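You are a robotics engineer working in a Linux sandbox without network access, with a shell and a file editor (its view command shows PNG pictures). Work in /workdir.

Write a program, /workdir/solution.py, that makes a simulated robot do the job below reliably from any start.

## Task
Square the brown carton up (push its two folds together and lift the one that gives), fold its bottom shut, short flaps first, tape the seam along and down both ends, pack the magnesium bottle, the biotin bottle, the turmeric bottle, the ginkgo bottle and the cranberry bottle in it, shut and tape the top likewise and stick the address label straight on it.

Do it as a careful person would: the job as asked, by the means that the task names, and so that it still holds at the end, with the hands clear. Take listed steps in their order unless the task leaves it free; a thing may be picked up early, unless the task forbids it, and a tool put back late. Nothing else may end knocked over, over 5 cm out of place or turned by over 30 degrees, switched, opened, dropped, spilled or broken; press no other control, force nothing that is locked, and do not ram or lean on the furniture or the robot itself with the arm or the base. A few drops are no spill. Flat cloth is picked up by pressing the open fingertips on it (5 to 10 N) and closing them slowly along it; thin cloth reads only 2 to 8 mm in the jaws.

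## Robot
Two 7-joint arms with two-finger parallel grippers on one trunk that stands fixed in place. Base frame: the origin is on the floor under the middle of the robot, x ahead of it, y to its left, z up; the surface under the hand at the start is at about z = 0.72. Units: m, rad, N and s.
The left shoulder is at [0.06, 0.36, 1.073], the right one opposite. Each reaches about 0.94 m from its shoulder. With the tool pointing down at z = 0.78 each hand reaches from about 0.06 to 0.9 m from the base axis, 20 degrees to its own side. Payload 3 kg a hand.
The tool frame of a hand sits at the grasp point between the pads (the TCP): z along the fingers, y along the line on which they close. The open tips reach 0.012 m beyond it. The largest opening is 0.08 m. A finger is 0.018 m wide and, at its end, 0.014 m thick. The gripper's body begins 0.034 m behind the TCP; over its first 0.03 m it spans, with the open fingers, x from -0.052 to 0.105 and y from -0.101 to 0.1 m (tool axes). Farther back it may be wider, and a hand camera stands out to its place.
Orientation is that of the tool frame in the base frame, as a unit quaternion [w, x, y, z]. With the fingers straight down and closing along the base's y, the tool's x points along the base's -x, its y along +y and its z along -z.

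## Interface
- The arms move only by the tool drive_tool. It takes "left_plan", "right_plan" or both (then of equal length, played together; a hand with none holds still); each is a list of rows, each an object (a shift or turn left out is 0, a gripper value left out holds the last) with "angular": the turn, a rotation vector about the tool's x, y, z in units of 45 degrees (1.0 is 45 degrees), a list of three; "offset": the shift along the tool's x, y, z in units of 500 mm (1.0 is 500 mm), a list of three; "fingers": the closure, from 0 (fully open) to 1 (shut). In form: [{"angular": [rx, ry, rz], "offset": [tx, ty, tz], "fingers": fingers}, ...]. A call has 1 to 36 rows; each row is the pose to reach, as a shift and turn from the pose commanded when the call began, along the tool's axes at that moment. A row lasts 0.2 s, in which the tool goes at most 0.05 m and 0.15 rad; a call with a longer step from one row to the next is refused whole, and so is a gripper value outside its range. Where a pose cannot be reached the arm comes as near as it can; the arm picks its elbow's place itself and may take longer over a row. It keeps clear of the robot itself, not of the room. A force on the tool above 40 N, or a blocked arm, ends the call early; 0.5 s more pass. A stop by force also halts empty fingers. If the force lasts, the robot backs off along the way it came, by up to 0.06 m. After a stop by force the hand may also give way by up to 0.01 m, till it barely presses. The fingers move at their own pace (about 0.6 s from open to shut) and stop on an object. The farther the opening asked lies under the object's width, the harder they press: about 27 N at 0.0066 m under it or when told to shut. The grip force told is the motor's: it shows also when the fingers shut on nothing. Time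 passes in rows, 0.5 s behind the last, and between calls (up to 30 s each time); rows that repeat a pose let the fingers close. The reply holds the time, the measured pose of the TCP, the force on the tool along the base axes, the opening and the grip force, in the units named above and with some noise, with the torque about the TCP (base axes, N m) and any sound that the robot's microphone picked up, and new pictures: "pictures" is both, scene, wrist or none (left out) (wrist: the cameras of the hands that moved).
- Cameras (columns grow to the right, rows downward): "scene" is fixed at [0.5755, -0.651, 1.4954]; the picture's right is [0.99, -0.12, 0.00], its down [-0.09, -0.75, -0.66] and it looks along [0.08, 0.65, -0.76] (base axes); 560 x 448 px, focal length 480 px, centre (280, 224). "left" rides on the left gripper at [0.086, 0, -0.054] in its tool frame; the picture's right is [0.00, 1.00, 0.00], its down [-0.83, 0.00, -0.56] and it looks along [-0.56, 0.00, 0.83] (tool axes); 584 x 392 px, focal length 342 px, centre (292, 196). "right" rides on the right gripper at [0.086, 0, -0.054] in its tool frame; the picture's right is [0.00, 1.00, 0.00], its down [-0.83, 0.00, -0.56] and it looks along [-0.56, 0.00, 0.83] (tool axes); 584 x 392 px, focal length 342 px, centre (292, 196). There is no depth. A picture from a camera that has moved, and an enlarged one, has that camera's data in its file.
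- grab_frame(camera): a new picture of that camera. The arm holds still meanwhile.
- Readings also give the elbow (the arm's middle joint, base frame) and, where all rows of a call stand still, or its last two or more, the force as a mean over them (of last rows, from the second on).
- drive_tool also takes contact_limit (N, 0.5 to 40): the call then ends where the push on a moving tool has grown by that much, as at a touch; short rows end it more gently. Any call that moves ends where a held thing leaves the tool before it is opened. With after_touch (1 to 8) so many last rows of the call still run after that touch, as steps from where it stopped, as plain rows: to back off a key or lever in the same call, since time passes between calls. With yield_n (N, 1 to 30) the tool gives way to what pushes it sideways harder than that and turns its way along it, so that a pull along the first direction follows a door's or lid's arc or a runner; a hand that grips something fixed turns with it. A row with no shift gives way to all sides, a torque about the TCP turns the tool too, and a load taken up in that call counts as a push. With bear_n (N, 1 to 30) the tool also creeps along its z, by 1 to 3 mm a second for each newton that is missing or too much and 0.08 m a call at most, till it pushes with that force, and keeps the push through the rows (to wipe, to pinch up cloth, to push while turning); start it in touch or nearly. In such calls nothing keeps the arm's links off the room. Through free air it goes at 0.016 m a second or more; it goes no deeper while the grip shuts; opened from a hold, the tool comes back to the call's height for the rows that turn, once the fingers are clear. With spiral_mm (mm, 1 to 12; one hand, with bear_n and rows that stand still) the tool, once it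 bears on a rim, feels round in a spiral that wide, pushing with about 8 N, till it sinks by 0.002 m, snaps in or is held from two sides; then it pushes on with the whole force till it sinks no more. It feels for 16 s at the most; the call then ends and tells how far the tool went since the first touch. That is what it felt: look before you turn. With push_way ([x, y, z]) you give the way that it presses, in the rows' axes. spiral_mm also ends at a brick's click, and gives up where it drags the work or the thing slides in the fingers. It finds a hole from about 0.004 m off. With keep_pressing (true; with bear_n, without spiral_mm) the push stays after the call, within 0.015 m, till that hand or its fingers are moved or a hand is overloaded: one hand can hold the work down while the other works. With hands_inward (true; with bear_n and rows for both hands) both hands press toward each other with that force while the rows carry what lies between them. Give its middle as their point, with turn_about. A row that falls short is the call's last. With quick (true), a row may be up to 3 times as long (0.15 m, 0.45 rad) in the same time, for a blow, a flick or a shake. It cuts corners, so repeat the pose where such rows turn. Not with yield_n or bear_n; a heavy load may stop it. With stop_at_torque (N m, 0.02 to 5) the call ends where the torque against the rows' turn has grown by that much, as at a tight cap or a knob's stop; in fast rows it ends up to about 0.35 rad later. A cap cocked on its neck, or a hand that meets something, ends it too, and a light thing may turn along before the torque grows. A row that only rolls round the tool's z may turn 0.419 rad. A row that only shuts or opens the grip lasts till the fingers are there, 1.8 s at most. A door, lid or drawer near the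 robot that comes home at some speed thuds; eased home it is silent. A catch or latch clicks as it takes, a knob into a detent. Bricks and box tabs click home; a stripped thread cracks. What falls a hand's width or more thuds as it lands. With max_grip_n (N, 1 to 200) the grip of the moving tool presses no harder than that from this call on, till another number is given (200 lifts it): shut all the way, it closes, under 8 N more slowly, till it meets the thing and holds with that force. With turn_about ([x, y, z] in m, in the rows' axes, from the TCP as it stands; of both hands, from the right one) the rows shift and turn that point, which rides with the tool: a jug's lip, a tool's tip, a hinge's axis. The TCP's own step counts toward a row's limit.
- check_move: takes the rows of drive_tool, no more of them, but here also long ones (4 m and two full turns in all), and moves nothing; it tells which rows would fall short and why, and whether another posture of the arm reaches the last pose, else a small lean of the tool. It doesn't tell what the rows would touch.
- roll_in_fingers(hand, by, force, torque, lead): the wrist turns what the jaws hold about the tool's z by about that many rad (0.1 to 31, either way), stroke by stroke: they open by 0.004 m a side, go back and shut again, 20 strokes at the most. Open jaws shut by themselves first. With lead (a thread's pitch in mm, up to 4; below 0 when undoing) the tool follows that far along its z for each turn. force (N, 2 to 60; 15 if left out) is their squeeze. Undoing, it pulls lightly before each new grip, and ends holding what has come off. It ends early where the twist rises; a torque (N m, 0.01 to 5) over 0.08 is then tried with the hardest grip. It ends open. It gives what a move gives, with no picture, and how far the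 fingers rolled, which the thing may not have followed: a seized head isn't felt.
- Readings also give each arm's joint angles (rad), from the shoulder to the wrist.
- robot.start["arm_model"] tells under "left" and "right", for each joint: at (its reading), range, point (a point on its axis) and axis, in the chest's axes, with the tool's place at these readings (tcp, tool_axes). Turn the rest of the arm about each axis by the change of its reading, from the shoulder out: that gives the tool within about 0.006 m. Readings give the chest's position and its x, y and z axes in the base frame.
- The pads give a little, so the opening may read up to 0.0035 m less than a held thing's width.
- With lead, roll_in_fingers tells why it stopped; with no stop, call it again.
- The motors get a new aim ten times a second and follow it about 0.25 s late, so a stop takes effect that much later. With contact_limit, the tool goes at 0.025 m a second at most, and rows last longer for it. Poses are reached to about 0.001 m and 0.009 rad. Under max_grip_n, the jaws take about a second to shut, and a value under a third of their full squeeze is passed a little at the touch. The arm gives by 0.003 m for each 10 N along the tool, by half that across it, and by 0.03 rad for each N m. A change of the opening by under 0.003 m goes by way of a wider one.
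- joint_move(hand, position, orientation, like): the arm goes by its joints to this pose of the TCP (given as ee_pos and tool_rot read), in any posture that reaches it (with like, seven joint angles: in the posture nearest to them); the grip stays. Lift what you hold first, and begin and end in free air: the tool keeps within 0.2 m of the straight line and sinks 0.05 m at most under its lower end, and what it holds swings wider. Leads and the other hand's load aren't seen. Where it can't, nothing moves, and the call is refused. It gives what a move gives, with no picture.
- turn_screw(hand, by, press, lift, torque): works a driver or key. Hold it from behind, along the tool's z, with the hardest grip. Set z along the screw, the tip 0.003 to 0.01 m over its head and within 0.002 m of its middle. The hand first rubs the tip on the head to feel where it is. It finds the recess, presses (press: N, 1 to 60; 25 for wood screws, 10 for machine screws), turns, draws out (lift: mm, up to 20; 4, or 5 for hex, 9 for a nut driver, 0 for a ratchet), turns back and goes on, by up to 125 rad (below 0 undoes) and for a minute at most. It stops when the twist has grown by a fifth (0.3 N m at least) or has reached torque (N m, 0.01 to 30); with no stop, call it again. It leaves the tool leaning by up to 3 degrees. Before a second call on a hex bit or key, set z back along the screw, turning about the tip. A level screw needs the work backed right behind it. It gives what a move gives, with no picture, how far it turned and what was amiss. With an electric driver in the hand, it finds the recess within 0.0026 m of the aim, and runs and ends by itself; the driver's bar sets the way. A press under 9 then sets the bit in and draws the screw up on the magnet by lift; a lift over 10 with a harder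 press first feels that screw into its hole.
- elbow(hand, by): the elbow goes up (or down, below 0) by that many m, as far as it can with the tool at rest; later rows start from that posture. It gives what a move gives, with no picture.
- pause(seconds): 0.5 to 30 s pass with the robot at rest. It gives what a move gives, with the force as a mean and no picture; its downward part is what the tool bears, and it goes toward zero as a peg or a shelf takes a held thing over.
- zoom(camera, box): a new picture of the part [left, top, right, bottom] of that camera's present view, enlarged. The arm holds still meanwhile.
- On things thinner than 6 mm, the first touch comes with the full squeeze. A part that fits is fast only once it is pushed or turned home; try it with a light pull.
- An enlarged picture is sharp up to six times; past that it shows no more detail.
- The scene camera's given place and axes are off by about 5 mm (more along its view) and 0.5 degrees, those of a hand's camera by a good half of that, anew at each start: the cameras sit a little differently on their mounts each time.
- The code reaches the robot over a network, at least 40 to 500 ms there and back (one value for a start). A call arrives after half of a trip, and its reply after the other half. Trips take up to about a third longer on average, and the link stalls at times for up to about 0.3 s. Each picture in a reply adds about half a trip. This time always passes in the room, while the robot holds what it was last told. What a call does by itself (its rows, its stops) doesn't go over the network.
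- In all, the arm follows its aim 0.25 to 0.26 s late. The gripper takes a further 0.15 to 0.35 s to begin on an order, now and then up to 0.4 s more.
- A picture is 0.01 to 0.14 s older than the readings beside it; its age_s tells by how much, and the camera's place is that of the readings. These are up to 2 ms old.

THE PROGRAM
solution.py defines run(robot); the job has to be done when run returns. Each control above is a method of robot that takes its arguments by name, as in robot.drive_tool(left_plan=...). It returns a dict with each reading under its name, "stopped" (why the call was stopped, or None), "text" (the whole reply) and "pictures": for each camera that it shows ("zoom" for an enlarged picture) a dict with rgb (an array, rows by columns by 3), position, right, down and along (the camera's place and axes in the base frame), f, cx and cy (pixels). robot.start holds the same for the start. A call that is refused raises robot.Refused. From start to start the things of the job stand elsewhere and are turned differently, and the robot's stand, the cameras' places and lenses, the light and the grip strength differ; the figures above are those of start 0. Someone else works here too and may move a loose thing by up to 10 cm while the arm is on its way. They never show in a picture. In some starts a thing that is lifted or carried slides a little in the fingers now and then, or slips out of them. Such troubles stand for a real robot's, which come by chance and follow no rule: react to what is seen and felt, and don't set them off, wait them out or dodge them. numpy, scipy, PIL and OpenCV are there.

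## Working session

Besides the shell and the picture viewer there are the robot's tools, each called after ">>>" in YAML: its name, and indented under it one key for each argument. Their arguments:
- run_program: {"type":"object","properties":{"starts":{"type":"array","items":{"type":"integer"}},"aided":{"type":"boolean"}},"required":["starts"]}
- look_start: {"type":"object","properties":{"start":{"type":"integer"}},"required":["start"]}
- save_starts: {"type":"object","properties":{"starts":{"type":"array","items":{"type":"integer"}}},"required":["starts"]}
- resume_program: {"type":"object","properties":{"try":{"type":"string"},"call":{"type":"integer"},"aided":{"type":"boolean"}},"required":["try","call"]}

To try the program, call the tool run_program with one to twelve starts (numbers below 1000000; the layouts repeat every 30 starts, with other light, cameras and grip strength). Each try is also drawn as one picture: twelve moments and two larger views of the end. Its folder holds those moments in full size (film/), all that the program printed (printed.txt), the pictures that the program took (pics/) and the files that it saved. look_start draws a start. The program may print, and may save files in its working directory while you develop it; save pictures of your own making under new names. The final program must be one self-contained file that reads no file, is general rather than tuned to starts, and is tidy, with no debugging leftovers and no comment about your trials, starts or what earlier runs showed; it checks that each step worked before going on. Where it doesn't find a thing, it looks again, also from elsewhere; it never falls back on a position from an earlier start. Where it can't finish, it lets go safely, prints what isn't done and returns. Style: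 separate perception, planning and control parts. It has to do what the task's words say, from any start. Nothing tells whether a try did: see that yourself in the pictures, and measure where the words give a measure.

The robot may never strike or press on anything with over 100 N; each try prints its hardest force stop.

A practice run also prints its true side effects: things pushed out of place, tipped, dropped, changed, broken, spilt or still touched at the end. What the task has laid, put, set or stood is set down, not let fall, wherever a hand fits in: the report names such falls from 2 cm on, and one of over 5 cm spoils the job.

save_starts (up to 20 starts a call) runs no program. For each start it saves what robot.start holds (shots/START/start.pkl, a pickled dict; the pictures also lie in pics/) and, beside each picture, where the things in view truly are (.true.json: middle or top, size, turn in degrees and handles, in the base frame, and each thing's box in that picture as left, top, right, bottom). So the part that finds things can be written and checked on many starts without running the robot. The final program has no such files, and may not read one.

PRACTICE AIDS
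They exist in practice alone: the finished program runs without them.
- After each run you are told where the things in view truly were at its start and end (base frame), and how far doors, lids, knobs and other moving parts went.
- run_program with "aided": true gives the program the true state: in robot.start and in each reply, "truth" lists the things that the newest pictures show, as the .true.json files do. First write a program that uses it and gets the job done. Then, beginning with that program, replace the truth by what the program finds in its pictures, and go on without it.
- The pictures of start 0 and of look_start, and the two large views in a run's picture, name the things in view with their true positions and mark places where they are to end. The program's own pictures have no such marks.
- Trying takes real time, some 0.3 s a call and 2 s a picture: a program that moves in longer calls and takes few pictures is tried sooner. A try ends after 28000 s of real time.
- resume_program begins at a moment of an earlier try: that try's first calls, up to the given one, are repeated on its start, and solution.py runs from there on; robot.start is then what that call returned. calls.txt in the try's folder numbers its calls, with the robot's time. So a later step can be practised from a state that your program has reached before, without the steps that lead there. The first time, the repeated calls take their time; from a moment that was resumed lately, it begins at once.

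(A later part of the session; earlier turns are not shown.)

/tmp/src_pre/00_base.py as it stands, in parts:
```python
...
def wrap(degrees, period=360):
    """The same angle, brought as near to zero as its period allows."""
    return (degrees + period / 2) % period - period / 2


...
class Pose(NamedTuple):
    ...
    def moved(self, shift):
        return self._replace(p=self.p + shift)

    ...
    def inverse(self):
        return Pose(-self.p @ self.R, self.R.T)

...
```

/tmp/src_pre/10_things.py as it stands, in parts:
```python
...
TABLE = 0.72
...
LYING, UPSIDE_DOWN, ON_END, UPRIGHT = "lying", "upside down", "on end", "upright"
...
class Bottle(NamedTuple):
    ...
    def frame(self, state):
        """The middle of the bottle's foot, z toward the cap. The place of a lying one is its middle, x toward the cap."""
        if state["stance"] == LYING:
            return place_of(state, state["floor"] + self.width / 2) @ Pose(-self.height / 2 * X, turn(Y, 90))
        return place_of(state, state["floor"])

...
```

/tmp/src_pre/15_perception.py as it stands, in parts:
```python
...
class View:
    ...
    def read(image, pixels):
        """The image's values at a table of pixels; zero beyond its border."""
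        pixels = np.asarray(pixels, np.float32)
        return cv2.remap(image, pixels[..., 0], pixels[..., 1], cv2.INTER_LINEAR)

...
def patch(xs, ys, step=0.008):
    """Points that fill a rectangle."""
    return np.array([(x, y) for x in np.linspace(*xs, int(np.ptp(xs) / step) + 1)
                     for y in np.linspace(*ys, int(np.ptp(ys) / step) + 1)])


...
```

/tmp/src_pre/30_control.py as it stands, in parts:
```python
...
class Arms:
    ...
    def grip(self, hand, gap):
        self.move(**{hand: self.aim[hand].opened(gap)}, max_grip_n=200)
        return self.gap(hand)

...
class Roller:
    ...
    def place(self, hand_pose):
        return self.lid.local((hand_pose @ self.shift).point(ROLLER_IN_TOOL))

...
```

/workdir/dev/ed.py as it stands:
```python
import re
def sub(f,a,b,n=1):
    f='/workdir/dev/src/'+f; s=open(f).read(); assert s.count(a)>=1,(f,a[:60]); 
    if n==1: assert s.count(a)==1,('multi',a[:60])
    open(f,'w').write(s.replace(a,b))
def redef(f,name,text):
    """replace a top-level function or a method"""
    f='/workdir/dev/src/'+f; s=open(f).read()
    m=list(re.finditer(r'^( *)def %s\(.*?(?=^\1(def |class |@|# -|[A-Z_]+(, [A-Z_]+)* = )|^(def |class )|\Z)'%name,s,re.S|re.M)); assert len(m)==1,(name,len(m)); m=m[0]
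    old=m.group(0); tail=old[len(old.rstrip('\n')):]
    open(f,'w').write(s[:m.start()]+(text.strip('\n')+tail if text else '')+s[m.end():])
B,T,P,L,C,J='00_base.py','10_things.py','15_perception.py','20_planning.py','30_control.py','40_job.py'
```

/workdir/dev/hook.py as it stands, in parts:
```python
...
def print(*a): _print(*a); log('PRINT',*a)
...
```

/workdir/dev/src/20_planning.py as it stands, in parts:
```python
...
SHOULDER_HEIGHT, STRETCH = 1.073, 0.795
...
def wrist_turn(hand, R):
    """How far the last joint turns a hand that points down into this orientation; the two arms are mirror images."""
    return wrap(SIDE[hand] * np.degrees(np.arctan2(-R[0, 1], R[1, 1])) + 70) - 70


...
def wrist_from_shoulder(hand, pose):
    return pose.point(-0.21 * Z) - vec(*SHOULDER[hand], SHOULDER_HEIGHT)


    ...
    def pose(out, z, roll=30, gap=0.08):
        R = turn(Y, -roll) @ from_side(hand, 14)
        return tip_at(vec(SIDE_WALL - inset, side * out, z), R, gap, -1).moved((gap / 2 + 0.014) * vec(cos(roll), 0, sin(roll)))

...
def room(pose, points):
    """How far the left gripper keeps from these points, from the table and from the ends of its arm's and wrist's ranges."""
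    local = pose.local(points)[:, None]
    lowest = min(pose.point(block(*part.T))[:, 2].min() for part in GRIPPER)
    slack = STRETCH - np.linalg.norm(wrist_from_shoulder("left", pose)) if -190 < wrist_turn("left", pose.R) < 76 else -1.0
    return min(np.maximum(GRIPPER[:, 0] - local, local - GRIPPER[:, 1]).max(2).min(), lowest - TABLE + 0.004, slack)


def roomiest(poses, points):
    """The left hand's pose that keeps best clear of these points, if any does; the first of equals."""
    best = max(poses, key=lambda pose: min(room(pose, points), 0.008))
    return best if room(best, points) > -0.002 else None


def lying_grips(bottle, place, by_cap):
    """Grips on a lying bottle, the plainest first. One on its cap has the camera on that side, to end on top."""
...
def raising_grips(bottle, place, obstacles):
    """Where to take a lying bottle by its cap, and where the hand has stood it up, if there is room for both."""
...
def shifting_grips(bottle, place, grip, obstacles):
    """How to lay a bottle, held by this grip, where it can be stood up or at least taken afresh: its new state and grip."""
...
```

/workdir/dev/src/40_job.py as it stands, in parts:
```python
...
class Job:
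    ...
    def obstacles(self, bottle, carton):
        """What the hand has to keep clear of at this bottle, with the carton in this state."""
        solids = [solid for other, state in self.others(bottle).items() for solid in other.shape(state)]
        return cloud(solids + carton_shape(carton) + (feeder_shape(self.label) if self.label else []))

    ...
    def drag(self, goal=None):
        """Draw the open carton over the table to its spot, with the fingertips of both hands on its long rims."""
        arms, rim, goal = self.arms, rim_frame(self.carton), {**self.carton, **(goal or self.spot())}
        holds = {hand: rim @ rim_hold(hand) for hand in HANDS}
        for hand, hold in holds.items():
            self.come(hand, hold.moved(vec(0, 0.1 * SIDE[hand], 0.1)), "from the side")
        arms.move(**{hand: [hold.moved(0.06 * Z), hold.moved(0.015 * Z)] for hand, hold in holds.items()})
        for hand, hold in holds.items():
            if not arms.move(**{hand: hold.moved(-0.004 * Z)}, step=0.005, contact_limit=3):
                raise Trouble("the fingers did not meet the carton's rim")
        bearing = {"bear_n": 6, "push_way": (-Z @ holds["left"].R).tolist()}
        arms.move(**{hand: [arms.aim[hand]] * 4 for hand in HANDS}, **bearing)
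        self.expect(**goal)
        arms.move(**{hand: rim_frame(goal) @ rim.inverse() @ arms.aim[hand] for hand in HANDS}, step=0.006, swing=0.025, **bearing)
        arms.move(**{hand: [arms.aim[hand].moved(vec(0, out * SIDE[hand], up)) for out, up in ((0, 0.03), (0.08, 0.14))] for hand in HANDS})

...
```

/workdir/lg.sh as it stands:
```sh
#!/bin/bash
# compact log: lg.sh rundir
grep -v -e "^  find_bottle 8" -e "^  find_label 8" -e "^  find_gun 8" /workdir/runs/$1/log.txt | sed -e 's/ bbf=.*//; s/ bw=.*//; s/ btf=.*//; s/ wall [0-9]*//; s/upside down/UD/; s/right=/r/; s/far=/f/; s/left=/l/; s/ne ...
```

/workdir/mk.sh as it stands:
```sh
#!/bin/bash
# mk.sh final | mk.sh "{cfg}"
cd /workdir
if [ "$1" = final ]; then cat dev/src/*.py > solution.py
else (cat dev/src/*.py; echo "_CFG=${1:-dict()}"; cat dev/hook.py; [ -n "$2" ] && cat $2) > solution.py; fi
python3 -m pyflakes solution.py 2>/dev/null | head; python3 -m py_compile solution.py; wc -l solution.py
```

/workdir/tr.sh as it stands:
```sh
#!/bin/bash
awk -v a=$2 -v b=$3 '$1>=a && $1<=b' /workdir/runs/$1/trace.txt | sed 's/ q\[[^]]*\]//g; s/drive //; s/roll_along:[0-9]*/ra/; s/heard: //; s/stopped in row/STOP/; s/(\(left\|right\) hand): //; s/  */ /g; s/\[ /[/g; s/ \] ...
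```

```bash
cd /workdir; cat dev/src/20_planning.py
```

```text
# ======================================================================================== planning
# These functions only compute poses of the hands. Most work in a frame of the carton.

HIGH, CARRY_HEIGHT, CARTON_FLOOR = 1.12, 0.95, TABLE + 0.0075
SHOULDER = {hand: vec(0.06, 0.36 * SIDE[hand]) for hand in HANDS}
SHOULDER_HEIGHT, STRETCH = 1.073, 0.795
CAMERA_IN_TOOL = Pose(vec(0.086, 0, -0.054), axes(vec(-0.56, 0, 0.83), Y))
ROLLER_IN_TOOL, ROLLER_RADIUS = vec(-0.1725, -0.031, 0.003), 0.012

# Arm postures, as joint angles, for the kinds of work.
POSTURES = {
    "down": {"left": (0.3, 0.4, 0.2, 1.8, 0.0, 1.0, 0.5), "right": (0.0, 0.5, 0.0, 1.7, 0.0, 1.0, 0.0)},
    "from the side": {"left": (0.08, 0.46, 0.17, 1.82, 1.38, 1.12, 0.94), "right": (-0.65, 0.51, 0.53, 1.82, 0.99, 1.34, 0.93)},
    "against the sides": {"left": (0.04, 0.66, 0.41, 1.99, 1.78, 0.97, 0.0), "right": (-0.67, 0.64, 0.63, 2.17, 1.27, 1.1, 0.07)},
    "across": {"left": (0.46, 0.77, 0.43, 1.27, -0.32, 1.17, -0.66), "right": (-0.3, 0.7, 0.3, 1.6, 0.2, 1.0, -1.5)},
    "level pinch": {"left": (1.13, 1.08, 0.05, 1.74, -1.98, 1.49, 1.27)},
    "upright pinch": {"left": (0.86, 0.77, 0.08, 1.86, -2.18, 1.31, -0.45)},
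    "forward": {"left": (0.04, 0.8, 0.24, 1.6, -2.0, 0.4, 0.4)},
    "looking back": {"left": (0.5, 0.1, 0.3, 1.9, -0.2, 1.0, 0.5), "right": (-0.1, 0.6, 0.5, 1.4, -0.5, 1.0, -2.6)},
}


def wrist_turn(hand, R):
    """How far the last joint turns a hand that points down into this orientation; the two arms are mirror images."""
    return wrap(SIDE[hand] * np.degrees(np.arctan2(-R[0, 1], R[1, 1])) + 70) - 70


def half_turn(hand, start, end):
    """The hand's orientation halfway through its turn about the vertical, going round the way that the wrist can."""
    return turn(Z, SIDE[hand] * (wrist_turn(hand, end) - wrist_turn(hand, start)) / 2) @ start


def joints_for(hand, posture, R):
    """The joint angles of a posture; pointing down, the last joint follows the hand's turn, short of its nearer stop."""
    *arm, wrist = POSTURES[posture][hand]
    return [*arm, float(min(wrist + np.radians(wrist_turn(hand, R)), 0.5)) if posture == "down" else wrist]


def wrist_from_shoulder(hand, pose):
    return pose.point(-0.21 * Z) - vec(*SHOULDER[hand], SHOULDER_HEIGHT)


def within_stretch(hand, pose):
    """The pose, drawn level toward the shoulder if the arm would have to be nearly straight for it."""
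    wrist = wrist_from_shoulder(hand, pose)
    beyond = np.hypot(*wrist[:2]) - np.sqrt((STRETCH - 0.015) ** 2 - wrist[2] ** 2)
    return pose.moved(-max(beyond, 0) * unit(wrist * (X + Y)))


def pointing(heading, dip):
    """Fingers level at this heading, then dipped; the hand's camera is on top, and ahead once they point down."""
    return turn(Z, heading) @ turn(Y, dip) @ axes(X, Z)


def from_side(hand, dip):
    return pointing(-90 * SIDE[hand], dip)


def tip_at(point, R, gap=None, edge=0.0):
    """The pose that puts the fingers' end at a point: its edge on the camera's side (1) or the other one (-1)."""
    return Pose(point - R @ vec(0.009 * edge, 0, 0.012), R, gap)


def looking(eye, target):
    """The pose in which the hand's camera is at eye and looks at the target, with the fingers beyond it."""
    along = unit(target - eye)
    return (Pose(eye, axes(along, np.cross(Z, along))) @ CAMERA_IN_TOOL.inverse()).opened(0.08)


def carton_viewpoints(carton, wide):
    middle = carton_frame(carton).p
    back, out = (0.18, 0.33) if wide else (0.22, 0.22)
    height = (1.19 if carton["stance"] == UPSIDE_DOWN else 1.15) + 0.04 * wide
    return {hand: looking(vec(middle[0] - back, middle[1] + out * SIDE[hand], height), middle) for hand in HANDS}


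def side_viewpoint(hand, carton):
    middle = carton_frame(carton).p
    return looking(vec(0.44, middle[1] + 0.38 * SIDE[hand], 1.16), middle)


def seam_viewpoints(carton):
    """From where the right camera sees the seam with its far end, and the left one with its near end."""
    rim = rim_frame(carton)
    return {"right": rim @ Pose(vec(0.17, -0.025, 0.12), pointing(0, 72), 0.08),
            "left": looking(rim.point(vec(-0.27, 0.1, 0.24)), rim.point(vec(-0.03, 0, -0.02)))}


def viewpoints(hand, place):
    """Two poses from which a hand's camera looks at a place, more from its own side than from the carton's."""
    target = vec(place["x"], place["y"], place.get("floor", TABLE))
    return [looking(vec(min(target[0] - 0.22, 0.64), target[1] + SIDE[hand] * aside, 1.1), target) for aside in (0.14, -0.04)]


def within(frame, path):
    return [frame @ pose for pose in path]


def half_turned(carton):
    """The same standing carton, described from its other end."""
    flaps = dict(zip(FLAPS, (carton[name] for name in FLAPS[2:] + FLAPS[:2])))
    return {**carton, **flaps, "yaw": wrap(carton["yaw"] + 180)}


def astray(thing, goal, reach, angle):
    return distance(thing, goal) > reach or abs(wrap(thing["yaw"] - goal["yaw"])) > angle


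def carry_frames(carton, goal, lift=0.0, count=12):
    """Frames of the carton on its way to the goal frame, its lowest corner so far above the table."""
    start = carton_frame(carton)
    corners, spin = start.local(np.vstack(carton_shape(carton))), rotation_between(start.R, goal.R)
    frames = []
    for k in np.linspace(0, 1, count + 1):
        frame = Pose(start.p + k * (goal.p - start.p), start.R @ Rotation.from_rotvec(k * spin).as_matrix())
        frames.append(frame.moved((TABLE + lift - frame.point(corners)[:, 2].min()) * Z))
    return frames + [goal]


def flap_pinch(carton, goal):
    """In the carton's frame: the left hand pinching the more upright long flap, to slide the carton to the goal."""
    name = "left" if abs(carton["left"]) < abs(carton["right"]) + 10 else "right"
    out, z = on_flap(carton[name], 0.059, SIDE_WALL, 0)
    midway = carton["yaw"] + wrap(goal["yaw"] - carton["yaw"]) / 2
    heading = min((0, 180), key=lambda turned: abs(wrap(turned + midway - 80)))
    return Pose(vec(0, SIDE[name] * out, WALL / 2 + z), pointing(heading, 90), 0.03)


# ------------------------------------------------------------------------------- room on the table

# How far, and by how many degrees, the open carton may stand off its spot.
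SEATED = 0.022, 6


def flat_spot(table_edge, bottles):
    """Where the flat carton is squared up: its bottom flaps out over the table's edge, clear of the bottles."""
    x = table_edge + 0.083
    nearest = min([place["y"] for place in bottles.values() if place["x"] < x + 0.17], default=1.0)
    return {"x": x, "y": min(-0.1, nearest - 0.215), "yaw": 0.0}


def standing_spot(table_edge, bottles, stance, folded):
    """Where the squared carton stands: across for folding its bottom in, lengthwise for all that follows."""
    nearest = min([place["y"] for place in bottles.values() if place["x"] < table_edge + 0.24], default=1.0)
    y = min(-0.122, nearest - 0.19)
    if stance == UPRIGHT:
        return {"x": table_edge + 0.083, "y": y, "yaw": 0.0}
    return {"x": table_edge + 0.112, "y": y, "yaw": 0.0} if folded else {"x": table_edge + 0.134, "y": y, "yaw": -90.0}


def packing_spot(table_edge, aside=False):
    """Where the open carton is packed, or where it stands aside to make room for the hand at a bottle."""
    return {"x": table_edge + 0.083 + 0.02 * aside, "y": -0.125 - 0.11 * aside, "yaw": 0.0}


def rim_hold(hand):
    """In the rim's frame: two fingertips on the hinge of a spread long flap."""
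    return tip_at(vec(0, 0.069 * SIDE[hand], 0), from_side(hand, 40), 0.06, -1)


def bottle_floors(table_edge, label, carton):
    """Where a bottle may rest within the left arm's stretch: on the table, clear of feeder and carton, or on a spread flap."""
    table = (MAP[..., 0] > table_edge) & (np.linalg.norm(MAP[..., :2] - SHOULDER["left"], axis=2) < 0.94)
    if label:
        x, y, _ = np.moveaxis(place_of(label).local(MAP), 2, 0)
        table &= (x < -0.045) | (np.abs(y) > 0.065)
    if carton["stance"] != UPRIGHT:
        return {TABLE: table}
    x, y, _ = np.moveaxis(place_of(carton).local(MAP), 2, 0)
    return {TABLE: table & ((np.abs(x) > 0.115) | (y > 0.085)),
            lid_frame(carton).p[2]: (np.abs(x) < 0.11) & (y > 0.07) & (y < 0.16)}


def out_of_reach(place):
    """Whether a bottle is too far off to be packed from there."""
    return np.linalg.norm(vec(place["x"], place["y"]) - SHOULDER["left"]) > 0.81


def by_the_flap(place, carton):
    """Whether a bottle is so near the spread left flap, or under it, that the hand cannot come straight down on it."""
    x, y, _ = place_of(carton).local(place_of(place).p)
    return abs(x) < 0.15 and y < 0.182


def in_the_way(place):
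    """Whether a bottle is where the carton will be handled, or out of reach."""
    return place["y"] < 0.06 or out_of_reach(place)


def bottle_spot(others, bare, table_edge, near):
    """A place on the bare table, to the left of the carton, that is well away from the other bottles."""
    x, y = MAP[..., 0], MAP[..., 1]
    apart = np.min([np.hypot(x - place["x"], y - place["y"]) for place in others] + [np.full(x.shape, 0.08)], axis=0)
    fitting = (x > table_edge + 0.045) & (x < 0.78) & (y > 0.11) & (y < 0.28)
    off = np.hypot(x - np.clip(near["x"], table_edge + 0.12, 0.75), y - np.clip(near["y"], 0.14, 0.24))
    place, _ = best_place((fitting * (0.1 + apart + 0.05 * bare - 0.2 * off))[None])
    return standing_at(place["x"], place["y"])


def gun_spot(gun, carton, goal):
    """The nearest place at which the tape gun is clear of the flat carton's way and of the fingers at its fold."""
    outline = np.vstack([ring(GUN_ROLL_RADIUS, GUN_ROLL, 24), patch((-0.155, 0), (0.0, 0.0))]) @ np.eye(2, 3)
    frames = [place_of({name: carton[name] + k * (goal[name] - carton[name]) for name in goal}) for k in (0.4, 0.6, 0.8, 1)]

    def clear(place):
        for frame in frames:
            x, y, _ = frame.local(place_of(place).point(outline)).T
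            if np.any((np.abs(x) < 0.14) & (y > -0.265) | (np.abs(x) < 0.04) & (y > -0.3)):
                return False
        return True

    shifts = sorted(patch((0, 0.08), (-0.08, 0), 0.005), key=np.linalg.norm)
    places = [{**gun, "x": gun["x"] + dx, "y": gun["y"] + dy} for dx, dy in shifts]
    return next((place for place in places if clear(place)), places[-1])


# ------------------------------------------------------------------------------------ squaring up
# In the place of the lying carton: the middle of the wall on the table, z from the table's top.

def left_fold_pose(y, z, lean):
    return tip_at(vec(0, y, z), pointing(-90, 90 - lean), 0.0, 1)


def right_fold_pose(y, z, lean):
    return tip_at(vec(0, y, z), pointing(90, 90 - lean), 0.0, 1)


def folds_at(corner, left_fold, force):
    """The fingertips at both folds with the carton opened so far, squeezing with about this force."""
    lean = np.interp(corner, (20, 50), (7, 28))
    height = max(0.0037, 0.018 * sin(lean) + 0.0015)
    left = left_fold - 0.5 * (height - 0.0037) * cos(corner) / sin(corner) - 0.0006 * force
    right = left_fold - LENGTH - WIDTH * cos(corner) + 0.0006 * force
    return left_fold_pose(left, height, lean), right_fold_pose(right, 0.0075 + WIDTH * sin(corner), 10)


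def overbend_pose(corner):
    """The right fingertip on the rising wall."""
    radius, sag = np.interp(corner, (90, 110), (WIDTH, 0.135)), np.interp(corner, (90, 110), (0.015, 0))
    return right_fold_pose(-LENGTH / 2 - radius * cos(corner) - CARD * sin(corner),
                           CARD + radius * sin(corner) - CARD * cos(corner) - sag, 0)


LYING_PINCH = Pose(vec(-0.112, -0.034, 0.002), axes(X, Y))


# --------------------------------------------------------------------------------------- the flaps
# In the rim's frame.

def on_flap(angle, radius, wall, proud=CARD):
    """How far out from the middle and how high a point of a flap's outer face is."""
    return wall - radius * sin(angle) + proud * cos(angle), radius * cos(angle) + proud * sin(angle)


def pinch_fold(hand, deep):
    """Fold a short flap down with one finger and, holding it, draw the far long flap over it with the other.

    The carton stands across, and the frame's x points to that long flap. The light carton stays where it is because
    the long flap is squeezed toward the finger that presses. A deep fold needs the flap to lean inward already.
    Gives the ways in, down, shut and out.
    """
    side = SIDE[hand]
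    inset = 0.092 if deep else 0.056

    def pose(out, z, roll=30, gap=0.08):
        R = turn(Y, -roll) @ from_side(hand, 14)
        return tip_at(vec(SIDE_WALL - inset, side * out, z), R, gap, -1).moved((gap / 2 + 0.014) * vec(cos(roll), 0, sin(roll)))

    arc = [on_flap(angle, 0.033, END_WALL) for angle in np.linspace(0, 90, 10)]
    out, low = END_WALL - 0.033, -0.0095
    if deep:
        stages = [(30, 0.076), (30, 0.072), (30, 0.068), (30, 0.064), (30, 0.06), (29, 0.056), (28, 0.052), (26, 0.048),
                  (24, 0.044)] + [(roll, 0.04) for roll in range(21, -1, -3)]
    else:
        stages = [(30, gap) for gap in np.arange(0.076, 0.015, -0.004)]
    shut = [pose(out, low, *stage) for stage in stages + stages[-2:2:-1]]
    return ([pose(arc[0][0] + back, arc[0][1] - SHORT_DROP) for back in (0.05, 0.015)],
            [pose(y, z - SHORT_DROP) for y, z in arc] + [pose(out, low)], shut,
            [pose(out, 0.008, gap=0.064), pose(END_WALL + 0.04, 0.008, gap=0.064)])


def long_flap_push(hand, angle):
    """Both fingertips of a hand against a standing long flap."""
    out, z = on_flap(angle, 0.048, SIDE_WALL)
    return tip_at(vec(0, SIDE[hand] * (out + 0.018 * max(0, sin(30 - angle))), z), from_side(hand, 30), 0.07, -1)


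def long_flap_spread(hand, angle):
    """The shut fingers inside a long flap that is bent outward so far."""
    side = SIDE[hand]
    R = pointing(90 * side, 90 + np.interp(angle, (40, 70), (15, 0)))
    return tip_at(vec(0, side * (WIDTH / 2 + 0.058 * sin(angle)), 0.058 * cos(angle)), R, 0.0, np.clip((90 - angle) / 17, -1, 1))


def long_flap_lift(hand, angle, x, gap):
    """The fingertips under a long flap that lies spread, and behind it as it is brought up and over."""
    R = from_side(hand, np.interp(angle, (-90, 0, 60), (20, 25, 35)))
    normal = vec(0, SIDE[hand] * cos(angle), sin(angle))
    out, z = on_flap(angle, 0.055, SIDE_WALL, CARD + 0.009 * abs(R[:, 0] @ normal))
    return tip_at(vec(x, SIDE[hand] * out, z), R, gap)


def short_flap_push(hand, end, angle, gap, radius):
    """The hand's finger behind the short flap at the far (1) or near (-1) end."""
    out, z = on_flap(angle, np.interp(angle, (30, 90), (0.06, radius)), END_WALL)
    return tip_at(vec(end * out + max(gap / 2, 0.014), SIDE[hand] * 0.04, z - SHORT_DROP), from_side(hand, 40), gap, -1)


def seam_hold(x, y, z):
    """The left hand astride the seam, a finger on each long flap."""
    return tip_at(vec(x, y, z), pointing(180, 110), 0.08, 1)


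def seam_sweep(angle):
    """The left hand bringing the left long flap down with its left finger, to end astride the seam."""
    out, z = on_flap(angle, np.interp(angle, (0, 90), (0.055, 0.037)), SIDE_WALL)
    return seam_hold(-0.05, out - 0.04, z)


def side_hold(z):
    """The left hand on the left long flap, out of the tape's way."""
    return tip_at(vec(0, 0.058, z), from_side("left", 25), 0.08, -1)


def side_squeeze(hand, clearance):
    """In the frame of the carton upside down: fingertips on a long wall, placed for tipping it over."""
    point = vec(-0.06, SIDE[hand] * (WIDTH / 2 + CARD + clearance), 0.029)
    return tip_at(point, turn(Y, -40) @ from_side(hand, 12), 0.04, 1)


# ------------------------------------------------------------------------------------------ taping
# In the frame of the lid's middle, seen in its plane of x and z.

def gun_pose(x, z, slant, yaw=0.0):
    """The roller at this point, the gun hanging straight down or slanted with its handle toward the robot."""
    R = turn(Z, yaw) @ turn(Y, -slant) @ np.column_stack([Z, X, Y])
    return Pose(vec(x, 0, z) - R @ ROLLER_IN_TOOL, R)


def way_to_hang(lid, station):
    """In the base frame: the gun is turned and tipped on its way to the station, its roller always low over the table."""
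    return [Pose(vec(0.72, lid.p[1] - 0.28, TABLE + 0.085), pointing(90, 90)),
            Pose(vec(station.p[0], lid.p[1] - 0.2, TABLE + 0.2), pointing(90, 40)), station]


class TapePoint(NamedTuple):
    """The roller's middle, the direction (from x toward z) in which the carton bears it, the gun's slant, the force."""
    x: float
    z: float
    bearing: float
    slant: float
    force: float

    @property
    def normal(self):
        return vec(cos(self.bearing), 0, sin(self.bearing))

    @property
    def give(self):
        """How far the arm yields there for each newton."""
        lever = np.linalg.norm(np.cross(gun_pose(0, 0, self.slant).p, self.normal))
        return 0.00025 + 0.022 * lever ** 2


def tape_path():
    """Up the far wall; round onto the seam; along the seam, clear of the ledge at its end, and down the near wall."""
    end, r, k, clear = LENGTH / 2 + CARD, ROLLER_RADIUS, 0.004, 0.006

    def corner(x, radius, bearings, slant, force):
        return [TapePoint(x + radius * cos(b), -k + radius * sin(b), b, slant, force) for b in bearings]

    up = [TapePoint(end + r, z, 0, 0, 5.5) for z in (-0.048, -0.048, -0.04, -0.03, -0.02, -0.011)]
    onto = (corner(end - k, r + k, (2, 20, 40, 60, 80), 0, 5.5)
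            + [TapePoint(x, r, 90, 0, 7) for x in (0.098, 0.09, 0.075, 0.06, 0.045)])
    along = ([TapePoint(x, r, 90, np.interp(-x, (-0.045, 0.09), (0, 70)), 7) for x in np.linspace(0.045, -0.1, 9)]
             + corner(k - end, r + k + clear, (110, 135, 160), 74, 0) + [TapePoint(-end - r - clear, -0.01, 180, 76, 0)]
             + [TapePoint(-end - r, z, 180, 76, 6) for z in (-0.01, -0.015, -0.022, -0.03, -0.04, -0.05)])
    return up, onto, along


# ------------------------------------------------------------------------------- bottles and label

# Places in the carton, in the order in which they are tried; five are enough unless a bottle has fallen in.
CORNERS = [(-0.05, -0.028), (-0.05, 0.029), (0.05, -0.029), (0.05, 0.029)]
PLACES_INSIDE = [(0.0, 0.0), *CORNERS, *((x, y) for x in (0.015, 0.05, -0.015, -0.05) for y in (0.0, 0.032, -0.032))]


def packing_hand(x):
    """The hand's turn and lean for a place so far along the carton, to keep clear of the standing short flaps."""
    return (-45, DOWN) if x == 0 else (0 if x > 0 else -180, turn(Y, -8) @ DOWN)


def packing_pose(bottle, carton, x, y):
    yaw, held = packing_hand(x)
    return (rim_frame(carton) @ Pose(vec(x, y, 0), turn(Z, yaw) @ held)).at_height(CARTON_FLOOR + bottle.height - 0.001)


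def inside_viewpoints(carton):
    rim = rim_frame(carton)
    return [looking(rim.point(vec(-0.07, aside, 0.27)), rim.point(-0.04 * Z)) for aside in (-0.045, 0.035)]


def cap_grip(bottle, place, R):
    return Pose(vec(place["x"], place["y"], place["floor"] + bottle.height - 0.001), R)


def reaching(place):
    """How the left hand is turned to take a bottle from above; for a far one it points outward, camera up."""
    dx, dy = vec(place["x"], place["y"]) - SHOULDER["left"]
    distance = np.hypot(dx, dy)
    if distance < 0.78:
        return DOWN
    return pointing(np.degrees(np.arctan2(dy, dx)), np.interp(distance, (0.78, 0.83, 0.87, 0.9, 0.94), (80, 68, 57, 46, 30)))


def packing_turn(place, yaw):
    """How much of its turn for the place in the carton the hand can make before it takes the bottle."""
    distance = np.linalg.norm(vec(place["x"], place["y"]) - SHOULDER["left"])
    return yaw if distance < 0.74 else max(yaw, -45)


RAISED_HEADING, RAISED_DIP = -105, 20

# The gripper's body, camera, wrist and half open fingers, each by two opposite corners in the tool's frame.
GRIPPER = np.array([((-0.034, -0.102, -0.11), (0.034, 0.102, -0.034)), ((0.0, -0.04, -0.1), (0.105, 0.04, -0.034)),
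                    ((-0.052, -0.052, -0.3), (0.052, 0.052, -0.034)), ((-0.009, -0.042, -0.034), (0.009, 0.042, 0.012))])


def cloud(shape):
    """Points scattered through the solids of a shape and under them: a hand that comes from above cannot be there."""
    random = np.random.default_rng(0)
    points = np.vstack([random.dirichlet(np.full(len(solid), 1.2 / len(solid)), 200) @ solid for solid in shape])
    return np.vstack([points, points - np.outer(random.random(len(points)) * (points[:, 2] - TABLE), Z)])


def room(pose, points):
    """How far the left gripper keeps from these points, from the table and from the ends of its arm's and wrist's ranges."""
    local = pose.local(points)[:, None]
    lowest = min(pose.point(block(*part.T))[:, 2].min() for part in GRIPPER)
    slack = STRETCH - np.linalg.norm(wrist_from_shoulder("left", pose)) if -190 < wrist_turn("left", pose.R) < 76 else -1.0
    return min(np.maximum(GRIPPER[:, 0] - local, local - GRIPPER[:, 1]).max(2).min(), lowest - TABLE + 0.004, slack)


def roomiest(poses, points):
    """The left hand's pose that keeps best clear of these points, if any does; the first of equals."""
    best = max(poses, key=lambda pose: min(room(pose, points), 0.008))
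    return best if room(best, points) > -0.002 else None


def lying_grips(bottle, place, by_cap):
    """Grips on a lying bottle, the plainest first. One on its cap has the camera on that side, to end on top."""
    leans = [(0, 90 + RAISED_DIP)] if by_cap else [(heading, dip) for dip in (90, 75, 105, 60, 45) for heading in (180, 0)]
    along = bottle.height / 2 - 0.007 if by_cap else -0.008
    middle = place_of(place, place["floor"] + bottle.width / 2)
    return [middle @ Pose(vec(along, 0, 0.001 + 0.0003 * abs(roll)), turn(X, roll) @ pointing(*lean))
            for roll in (0, 10, -10, 20, -20) for lean in leans]


def raising_grips(bottle, place, obstacles):
    """Where to take a lying bottle by its cap, and where the hand has stood it up, if there is room for both."""
    ends = [Pose(vec(x, y, TABLE + bottle.height - 0.007), pointing(RAISED_HEADING, RAISED_DIP))
            for y in (0.12, 0.15, 0.19) for x in (0.68, 0.65, 0.72, 0.62)]
    grip = roomiest(lying_grips(bottle, place, True), obstacles)
    end = grip and roomiest(ends, obstacles)
    return end and (grip, end)


def shifting_grips(bottle, place, grip, obstacles):
    """How to lay a bottle, held by this grip, where it can be stood up or at least taken afresh: its new state and grip."""
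    upright = grip.R[2, 2] < -0.9
    yaws = sorted((-120, 180, 120, 60), key=lambda yaw: abs(wrap(yaw - place["yaw"]))) if upright else [place["yaw"]]
    for yaw in yaws:
        for x, y in sorted(patch((0.63, 0.73), (0.04, 0.2), 0.03), key=lambda spot: np.hypot(*(spot - (0.67, 0.12)))):
            goal = {"stance": LYING, "x": x, "y": y, "yaw": yaw, "floor": TABLE}
            end = bottle.frame(goal) @ bottle.frame(place).inverse() @ grip
            if (np.hypot(*(obstacles[:, :2] - (x, y)).T).min() > 0.055 and room(end, obstacles) > 0.002
                    and (not upright or raising_grips(bottle, goal, obstacles))):
                return goal, end
    return None


def raising_way(grip, end, height):
    """Carry the lying bottle at this height, turn it the way that the wrist's last joint allows, and tip it upright."""
    swing = wrist_turn("left", end.R) - wrist_turn("left", grip.R)
    over = Pose(vec(end.p[0], end.p[1], height), pointing(RAISED_HEADING, 90 + RAISED_DIP))
    turning = [over._replace(R=turn(Z, -k * swing) @ over.R) for k in np.linspace(1, 0, 5)]
    tipping = [Pose(end.p, pointing(RAISED_HEADING, dip)).at_height(max(height, end.p[2] + 0.012))
               for dip in (90 + RAISED_DIP - 20, RAISED_DIP)]
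    return [grip.moved(0.01 * Z), grip.moved(0.3 * (end.p - grip.p)).at_height(height), *turning, *tipping]


def end_for_end(bottle, place):
    """The lying bottle with its band in the same place, and its cap at the other end."""
    x, y, _ = place_of(place).point(-0.18 * bottle.height * X)
    return {**place, "x": x, "y": y, "yaw": wrap(place["yaw"] + 180)}


def label_hand(dip):
    """Fingers pointing ahead and dipped, one above the other."""
    return axes(vec(cos(dip), 0, -sin(dip)), Y)


def label_pinch(label):
    """The pads close on the label's free end, in a plane through the line where it leaves the feeder."""
    R = label_hand(32)
    bend = vec(0.038 - LABEL_LENGTH / 2, 0, 0)
    return place_of(label, label["z"]) @ Pose(bend - 0.034 * R[:, 2], R, 0.05)


def label_lay(slope, dip):
    """In the lid's frame: the label's far end rests on the lid and the label rises from there to the fingers."""
    R = label_hand(dip)
    return Pose(vec(0.05 - 0.075 * cos(slope), -0.03, 0.075 * sin(slope)) - 0.034 * R[:, 2], R)



LABEL_LAY = ((52, 32), (45, 34), (35, 37), (25, 40), (15, 44), (7, 48), (1, 48))
LABEL_PIN = tip_at(vec(0.035, -0.03, 0), pointing(0, 112), 0.0, 1)
```

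```bash
cd /workdir; sed -e 's/^t=time.time.*$//' -e 's/^for k,v in Counter.*$//' /tmp/scan.py > /tmp/scan0.py; cat > /tmp/s1.py <<'E'
exec(open('/tmp/scan0.py').read())
R=Pool(2).map(one,range(300))
for i,(h,p) in enumerate(R):
    if len(h)>3 or any('fail' in x for x in h): print(i,h[:2],{k:round(float(v),3) for k,v in p.items() if k in('x','y','yaw')})
E
OMP_NUM_THREADS=1 python3 /tmp/s1.py
```

```text
36 ('shift ok', 'raise fail j7') {'x': 0.628, 'y': 0.135, 'yaw': -83.067}
42 ('shift ok', 'shift ok') {'x': 0.636, 'y': 0.157, 'yaw': -157.026}
47 ('shift ok', 'shift ok') {'x': 0.588, 'y': 0.156, 'yaw': -139.524}
72 ('raise fail j7',) {'x': 0.572, 'y': 0.054, 'yaw': -138.875}
74 ('shift ok', 'shift ok') {'x': 0.799, 'y': -0.014, 'yaw': -125.088}
144 ('raise fail j7',) {'x': 0.623, 'y': 0.145, 'yaw': -120.454}
184 ('shift ok', 'shift ok') {'x': 0.684, 'y': 0.055, 'yaw': 75.257}
200 ('shift ok', 'shift ok') {'x': 0.583, 'y': 0.271, 'yaw': 9.624}
250 ('shift ok', 'shift ok') {'x': 0.654, 'y': 0.062, 'yaw': -127.924}
255 ('shift ok', 'shift ok') {'x': 0.617, 'y': 0.086, 'yaw': 85.518}
264 ('shift ok', 'shift ok') {'x': 0.814, 'y': -0.004, 'yaw': -149.62}
286 ('raise fail j7',) {'x': 0.645, 'y': 0.223, 'yaw': -128.85}
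```

```bash
cd /workdir; python3 - <<'E'
exec(open('/workdir/dev/ed.py').read())
redef(L,'shifting_grips','''def shifting_grips(bottle, place, grip, obstacles):
    """How to lay a bottle, held by this grip, where it can be stood up or at least turned: its new state and grip."""
    def from_above(pose):
        return pose is not None and pose.R[2, 2] < -0.9

    yaws = sorted((-130, 180, 120, 60), key=lambda yaw: abs(wrap(yaw - place["yaw"]))) if from_above(grip) else [place["yaw"]]
    for yaw in yaws:
        for x, y in sorted(patch((0.63, 0.73), (0.04, 0.2), 0.03), key=lambda spot: np.hypot(*(spot - (0.67, 0.12)))):
            goal = {"stance": LYING, "x": x, "y": y, "yaw": yaw, "floor": TABLE}
            end = bottle.frame(goal) @ bottle.frame(place).inverse() @ grip
            if np.hypot(*(obstacles[:, :2] - (x, y)).T).min() < 0.055 or room(end, obstacles) < 0.002:
                continue
            if raising_grips(bottle, goal, obstacles):
                return goal, end
            if not from_above(grip) and from_above(roomiest(lying_grips(bottle, goal, False), obstacles)):
                return goal, end
    return None
''')
E
cat > /tmp/s2.py <<'E'
exec(open('/tmp/scan0.py').read())
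_go=go
def go(way,hand='left'):
    r=_go(way,hand); print(r,way[0].p.round(3),round(wrist_turn('left',way[0].R)),way[0].R[:,2].round(2),way[-1].p.round(2)); return r
for i in (36,72,144,286,42,47,74,184,200,250,255,264): print(i,one(i)[0])
E
OMP_NUM_THREADS=1 python3 /tmp/s2.py
```

```text
('ok', np.float64(0.3890183767510549)) [0.627 0.143 0.748] -83 [ 0.36 -0.22 -0.91] [0.64 0.21 0.75]
('ok', np.float64(0.04999999999999982)) [0.61  0.176 0.745] 50 [ 0.34  0.16 -0.93] [0.62 0.12 0.79]
36 ('shift ok', 'raise ok')
('fail j7', 6) [0.546 0.031 0.746] 41 [ 0.36  0.1  -0.93] [0.68 0.12 0.8 ]
72 ('raise fail j7',)
('fail j7', 2) [0.608 0.118 0.748] 60 [ 0.45  0.13 -0.88] [0.62 0.12 0.79]
144 ('raise fail j7',)
('fail j7', 5) [0.626 0.199 0.748] 51 [ 0.46  0.06 -0.88] [0.62 0.19 0.79]
286 ('raise fail j7',)
('ok', np.float64(0.9220701103898961)) [0.643 0.161 0.748] -157 [ 0.4   0.33 -0.85] [0.64 0.08 0.75]
('ok', np.float64(0.19823852378534634)) [0.596 0.058 0.745] 23 [ 0.31  0.13 -0.94] [0.68 0.12 0.8 ]
42 ('shift ok', 'wait', 'raise ok')
('ok', np.float64(0.09999012153659392)) [0.56  0.132 0.745] 40 [ 0.26  0.22 -0.94] [0.68 0.12 0.8 ]
47 ('wait', 'raise ok')
('ok', np.float64(0.4359712417788084)) [ 0.803 -0.007  0.751] -125 [ 0.53  0.24 -0.81] [0.63 0.05 0.75]
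('ok', np.float64(0.8921911731724399)) [0.635 0.047 0.745] -125 [ 0.  0. -1.] [0.67 0.11 0.74]
('ok', np.float64(0.21821763612967437)) [0.64  0.076 0.745] 50 [ 0.22  0.26 -0.94] [0.68 0.12 0.8 ]
74 ('shift ok', 'wait', 'shift ok', 'raise ok')
('ok', np.float64(0.6879444090149007)) [0.682 0.047 0.742] -105 [ 0.13  0.48 -0.87] [0.63 0.06 0.74]
('ok', np.float64(0.5052972307625012)) [0.638 0.102 0.742] -105 [-0.09 -0.33 -0.94] [0.68 0.12 0.79]
184 ('shift ok', 'wait', 'raise ok')
('ok', np.float64(0.4350231880923259)) [0.575 0.269 0.745] -170 [ 0.49  0.08 -0.87] [0.62 0.07 0.74]
('ok', np.float64(0.5035280500101771)) [0.666 0.078 0.745] -170 [-0.34 -0.06 -0.94] [0.68 0.12 0.8 ]
200 ('shift ok', 'wait', 'raise ok')
('ok', np.float64(0.09527594397810124)) [0.635 0.038 0.745] 52 [ 0.34  0.17 -0.93] [0.68 0.12 0.79]
250 ('wait', 'raise ok')
('ok', np.float64(0.5061342357055447)) [0.62  0.123 0.745] -94 [-0.03 -0.34 -0.94] [0.68 0.12 0.8 ]
255 ('wait', 'raise ok')
('ok', np.float64(0.30856586481213655)) [ 0.821 -0.     0.751] -150 [ 0.58 -0.   -0.81] [0.64 0.08 0.75]
('ok', np.float64(0.16562806961857768)) [0.598 0.053 0.745] 30 [ 0.3   0.17 -0.94] [0.68 0.12 0.8 ]
264 ('shift ok', 'wait', 'raise ok')
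```

```bash
cd /workdir; python3 - <<'E'
exec(open('/workdir/dev/ed.py').read())
sub(L,'''    slack = STRETCH - np.linalg.norm(wrist_from_shoulder("left", pose)) if -190 < wrist_turn("left", pose.R) < 76 else -1.0
''','''    turnable = -190 < wrist_turn("left", pose.R) < 76 - 100 * max(pose.R[0, 2], 0)
    slack = STRETCH - np.linalg.norm(wrist_from_shoulder("left", pose)) if turnable else -1.0
''')
sub(L,'(-130, 180, 120, 60)','(-135, 180, 120, 60)')
E
OMP_NUM_THREADS=1 python3 /tmp/scan.py; ls runs/083_start155/*.pkl runs/083_start151/*.pkl; ./mk.sh "dict(maxtries=5,maxtrouble=6,state='/workdir/runs/083_start155/state433.pkl',stop=['shut_top'])"
```

```text
50.03056979179382
118 ('raise ok',) 
81 ('shift ok', 'raise ok') 
60 ('wait', 'raise ok') 
29 ('wait', 'shift ok', 'raise ok') 
8 ('shift ok', 'wait', 'raise ok') 
3 ('shift ok', 'shift ok', 'raise ok') 
1 ('shift ok', 'wait', 'shift ok', 'raise ok') 
runs/083_start151/state459.pkl
runs/083_start155/state433.pkl
2395 solution.py
```

>>> resume_program:
  try: "083_start155"
  call: 433
  aided: true

```text
start 155: the program ran to its end; ended at 873 s after 101 calls; force stops 0; side effects: none; picture: runs/085_start155/film.png
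truly, at the start (base frame, m): brown carton middle [0.708, -0.083, 0.722], turned -91.0 degrees; magnesium bottle middle [0.616, 0.142, 0.764], turned -96.0 degrees; brown carton inside top [0.659, -0.082, 0.798], turned -91.0 degrees; biotin bottle middle [0.671, 0.218, 0.758], turned -86.0 degrees; turmeric bottle middle [0.696, 0.104, 0.763], turned -62.0 degrees; ginkgo bottle middle [0.756, 0.234, 0.761], turned -69.0 degrees; cranberry bottle middle [0.793, 0.077, 0.762], turned -64.0 degrees; address label middle [0.912, 0.233, 0.795], turned -97.0 degrees; brown carton back bottom flap middle [0.612, -0.232, 0.731], turned to 0.0 degrees (shut 90.0, open 0.0); brown carton back wall middle [0.706, -0.233, 0.731], turned to 178.0 degrees (shut 90.0, open 0.0); brown carton front bottom flap middle [0.614, -0.082, 0.722], turned to 0.0 degrees (shut 90.0, open 0.0); brown carton back top flap middle [0.8, -0.235, 0.731], turned to 0.0 degrees (shut 90.0, open 0.0); brown carton left bottom flap middle [0.619, -0.052, 0.728], turned to 0.0 degrees (shut 90.0, open 0.0); red tape gun middle [0.753, -0.411, 0.749], turned 9.0 degrees; brown carton left wall middle [0.709, -0.053, 0.728], turned to 2.0 degrees (shut 90.0, open 0.0); brown carton front top flap middle [0.802, -0.085, 0.722], turned to 0.0 degrees (shut 90.0, open 0.0)
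truly, at the end (base frame, m): brown carton middle [0.572, -0.061, 0.778], turned 10.0 degrees; magnesium bottle middle [0.583, -0.138, 0.768], turned -99.0 degrees; brown carton inside top [0.586, -0.136, 0.728], turned 10.0 degrees; biotin bottle middle [0.621, 0.129, 0.758], turned 148.0 degrees; turmeric bottle middle [0.537, -0.173, 0.77], turned -60.0 degrees; ginkgo bottle middle [0.756, 0.234, 0.761], turned -69.0 degrees; cranberry bottle middle [0.793, 0.077, 0.762], turned -64.0 degrees; address label middle [0.912, 0.233, 0.795], turned -97.0 degrees; brown carton left top flap middle [0.494, -0.153, 0.866], turned to 14.7 degrees (shut 90.0, open 0.0); brown carton front top flap middle [0.565, -0.023, 0.836], turned to -86.5 degrees (shut 90.0, open 0.0); brown carton back top flap middle [0.613, -0.248, 0.836], turned to -85.5 degrees (shut 90.0, open 0.0); brown carton left wall middle [0.484, -0.155, 0.777], turned to 87.4 degrees (shut 90.0, open 0.0); brown carton right top flap middle [0.694, -0.116, 0.867], turned to -0.1 degrees (shut 90.0, open 0.0); brown carton back wall middle [0.606, -0.211, 0.777], turned to 92.6 degrees (shut 90.0, open 0.0); brown carton left bottom flap middle [0.521, -0.147, 0.726], turned to 89.7 degrees (shut 90.0, open 0.0); brown carton front bottom flap middle [0.579, -0.098, 0.722], turned to 89.9 degrees (shut 90.0, open 0.0)
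truly, parts that move: brown carton back bottom flap turns from 90 (shut) to 0 (open) degrees: 0 at the start, 0 to 90 on the way, 89.9 at the end; brown carton back wall turns from 90 (shut) to 0 (open) degrees: 178 at the start, 92.6 to 178 on the way, 92.6 at the end; brown carton front bottom flap turns from 90 (shut) to 0 (open) degrees: 0 at the start, 0 to 90 on the way, 89.9 at the end; brown carton back top flap turns from 90 (shut) to 0 (open) degrees: 0 at the start, -85.7 to 0 on the way, -85.5 at the end; brown carton left bottom flap turns from 90 (shut) to 0 (open) degrees: 0 at the start, 0 to 89.7 on the way, 89.7 at the end; brown carton left wall turns from 90 (shut) to 0 (open) degrees: 2 at the start, 2 to 87.4 on the way, 87.4 at the end; brown carton front top flap turns from 90 (shut) to 0 (open) degrees: 0 at the start, -92.6 to 0 on the way, -86.5 at the end; brown carton left top flap turns from 90 (shut) to 0 (open) degrees: 14.7 at the start, 14.7 to 14.7 on the way, 14.7 at the end
Trying again: the fingers did not meet the carton's rim
Trying again: the fingers did not meet the carton's rim
Trying again: the fingers did not meet the carton's rim
Trying again: the fingers did not meet the carton's rim
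Trying again: the fingers did not meet the carton's rim
Trying again: the fingers did not meet the carton's rim
```

```bash
cd /workdir; ./lg.sh 085_start155 | head -20; ./tr.sh 085_start155 434 452
```

```text
  see 438 upright x=0.589 y=-0.138 yaw=10 c93 r-85 f-0 l-66 n3 sup 0.92 err [-1. -0.  0.] -0
STEP drag call 438 t=714
PRINT Trying again: the fingers did not meet the carton's rim
  see 454 upright x=0.589 y=-0.138 yaw=10 c93 r-85 f0 l-85 n4 sup 0.93 err [-1. -0.  0.] -0
STEP drag call 454 t=741
PRINT Trying again: the fingers did not meet the carton's rim
  see 470 upright x=0.589 y=-0.138 yaw=10 c93 r-84 f0 l-85 n11 sup 0.88 err [-1. -1.  0.] -0
STEP drag call 470 t=768
PRINT Trying again: the fingers did not meet the carton's rim
  see 486 upright x=0.589 y=-0.136 yaw=10 c93 r-85 f0 l-85 n12 sup 0.93 err [-1. -1. -1.] -0
STEP drag call 486 t=794
PRINT Trying again: the fingers did not meet the carton's rim
  see 502 upright x=0.588 y=-0.136 yaw=10 c93 r-84 f0 l-85 n12 sup 0.90 err [-0. -0. -1.] 0
STEP drag call 502 t=820
PRINT Trying again: the fingers did not meet the carton's rim
  see 518 upright x=0.588 y=-0.136 yaw=10 c93 r-84 f-0 l-85 n12 sup 0.90 err [-0. -0. -1.] 0
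STEP drag call 518 t=846
PRINT Trying again: the fingers did not meet the carton's rim
  see 534 upright x=0.589 y=-0.136 yaw=10 c93 r-84 f0 l-85 n11 sup 0.91 err [-1. -0. -1.] 0
STEP drag call 534 t=872
434 711 joint come:1590 L [0.445 0.026 1.105] F[0.2 0. 0.7] g0.0555 | 
435 713 come:1591 L [0.445 0.026 1.105] F[0.1 -1.2 0.7] g0.0796 | 
436 714 come:1591 R [0.444 -0.284 1.106] F[-0.4 0.8 -0.6] g0.0800 | 
439 718 joint come:1590 L [0.577 0.033 1.08] F[0. -0.2 0.8] g0.0796 | 
440 719 come:1591 L [0.578 0.033 0.949] F[0.2 0.4 0.4] g0.0595 | 
441 723 joint come:1590 R [0.601 -0.31 1.08] F[0.1 -0.6 -0.2] g0.0800 | 
442 724 come:1591 R [0.602 -0.309 0.948] F[-0.7 -0.5 0.9] g0.0595 | 
443 726 drag:2075 L [0.578 -0.066 0.863] F[-0.5 1.1 -0.3] g0.0595 R [0.602 -0.208 0.863] F[0.7 -0.3 0.1] g0.05
444 727 drag:2077 L [0.578 -0.067 0.844] F[-0.1 -0.6 -0.6] g0.0595 | 
445 728 withdraw:1632 R [0.61 -0.254 0.901] F[-1.1 -0.6 -0.5] g0.0595 | 
446 730 withdraw:1633 R [0.61 -0.254 1.079] F[-0.2 -0.3 0.1] g0.0595 | 
447 731 withdraw:1632 L [0.569 -0.022 0.88] F[0.2 -0.6 -1.1] g0.0595 | 
448 733 withdraw:1633 L [0.569 -0.022 1.08] F[0.5 -0.8 -0.3] g0.0595 | 
449 735 joint come:1590 L [0.433 0.017 1.106] F[0.2 -0.4 -0.1] g0.0595 | 
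450 737 come:1591 L [0.433 0.017 1.105] F[-0.6 -0.9 0.8] g0.0796 | 
451 740 joint come:1590 R [0.434 -0.294 1.105] F[-0.5 0.2 -0.2] g0.0595 | 
452 741 come:1591 R [0.433 -0.294 1.105] F[0.4 -0.4 0.] g0.0796 | 
```

```bash
cd /workdir; python3 - <<'E'
exec(open('/workdir/dev/ed.py').read())
sub(J,'hold.moved(0.06 * Z), hold.moved(0.015 * Z)] for hand','hold.moved(0.06 * Z), hold.moved(0.006 * Z)] for hand')
sub(J,'hold.moved(-0.004 * Z)}, step=0.005, contact_limit=3','hold.moved(-0.02 * Z)}, step=0.005, contact_limit=3')
E
./mk.sh "dict(maxtries=4,maxtrouble=2,state='/workdir/runs/083_start155/state433.pkl',stop=['shut_top'])"
```

```text
2395 solution.py
```

>>> resume_program:
  try: "083_start155"
  call: 433
  aided: true

```text
start 155: the program ran to its end; ended at 840 s after 78 calls; force stops 0; side effects: none; picture: runs/086_start155/film.png
truly, at the start (base frame, m): brown carton middle [0.708, -0.083, 0.722], turned -91.0 degrees; magnesium bottle middle [0.616, 0.142, 0.764], turned -96.0 degrees; brown carton inside top [0.659, -0.082, 0.798], turned -91.0 degrees; biotin bottle middle [0.671, 0.218, 0.758], turned -86.0 degrees; turmeric bottle middle [0.696, 0.104, 0.763], turned -62.0 degrees; ginkgo bottle middle [0.756, 0.234, 0.761], turned -69.0 degrees; cranberry bottle middle [0.793, 0.077, 0.762], turned -64.0 degrees; address label middle [0.912, 0.233, 0.795], turned -97.0 degrees; brown carton back bottom flap middle [0.612, -0.232, 0.731], turned to 0.0 degrees (shut 90.0, open 0.0); brown carton back wall middle [0.706, -0.233, 0.731], turned to 178.0 degrees (shut 90.0, open 0.0); brown carton front bottom flap middle [0.614, -0.082, 0.722], turned to 0.0 degrees (shut 90.0, open 0.0); brown carton back top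 flap middle [0.8, -0.235, 0.731], turned to 0.0 degrees (shut 90.0, open 0.0); brown carton left bottom flap middle [0.619, -0.052, 0.728], turned to 0.0 degrees (shut 90.0, open 0.0); red tape gun middle [0.753, -0.411, 0.749], turned 9.0 degrees; brown carton left wall middle [0.709, -0.053, 0.728], turned to 2.0 degrees (shut 90.0, open 0.0); brown carton front top flap middle [0.802, -0.085, 0.722], turned to 0.0 degrees (shut 90.0, open 0.0)
truly, at the end (base frame, m): brown carton middle [0.615, -0.045, 0.777], turned 0.0 degrees; magnesium bottle middle [0.624, -0.128, 0.767], turned -108.0 degrees; brown carton inside top [0.616, -0.122, 0.728], turned 0.0 degrees; biotin bottle middle [0.539, -0.092, 0.765], turned 152.0 degrees; turmeric bottle middle [0.552, -0.147, 0.77], turned -68.0 degrees; ginkgo bottle middle [0.664, -0.156, 0.768], turned -67.0 degrees; cranberry bottle middle [0.666, -0.095, 0.769], turned -62.0 degrees; address label middle [0.912, 0.233, 0.795], turned -97.0 degrees; brown carton left top flap middle [0.528, -0.122, 0.864], turned to 25.2 degrees (shut 90.0, open 0.0); brown carton front top flap middle [0.615, -0.007, 0.836], turned to -86.0 degrees (shut 90.0, open 0.0); brown carton back top flap middle [0.623, -0.236, 0.836], turned to -85.6 degrees (shut 90.0, open 0.0); brown carton left wall middle [0.512, -0.122, 0.777], turned to 87.4 degrees (shut 90.0, open 0.0); brown carton back wall middle [0.623, -0.198, 0.777], turned to 92.6 degrees (shut 90.0, open 0.0); brown carton right top flap middle [0.727, -0.121, 0.867], turned to -1.2 degrees (shut 90.0, open 0.0); brown carton left bottom flap middle [0.55, -0.12, 0.725], turned to 89.7 degrees (shut 90.0, open 0.0); brown carton front bottom flap middle [0.615, -0.083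, 0.722], turned to 90.0 degrees (shut 90.0, open 0.0)
truly, parts that move: brown carton back bottom flap turns from 90 (shut) to 0 (open) degrees: 0 at the start, 0 to 90 on the way, 90 at the end; brown carton back wall turns from 90 (shut) to 0 (open) degrees: 178 at the start, 92.6 to 178 on the way, 92.6 at the end; brown carton front bottom flap turns from 90 (shut) to 0 (open) degrees: 0 at the start, 0 to 90 on the way, 90 at the end; brown carton back top flap turns from 90 (shut) to 0 (open) degrees: 0 at the start, -94.4 to 0 on the way, -85.6 at the end; brown carton left bottom flap turns from 90 (shut) to 0 (open) degrees: 0 at the start, 0 to 89.7 on the way, 89.7 at the end; brown carton left wall turns from 90 (shut) to 0 (open) degrees: 2 at the start, 2 to 87.4 on the way, 87.4 at the end; brown carton front top flap turns from 90 (shut) to 0 (open) degrees: 0 at the start, -94.7 to 0 on the way, -86 at the end; brown carton left top flap turns from 90 (shut) to 0 (open) degrees: 14.7 at the start, 14.7 to 55 on the way, 25.2 at the end
```

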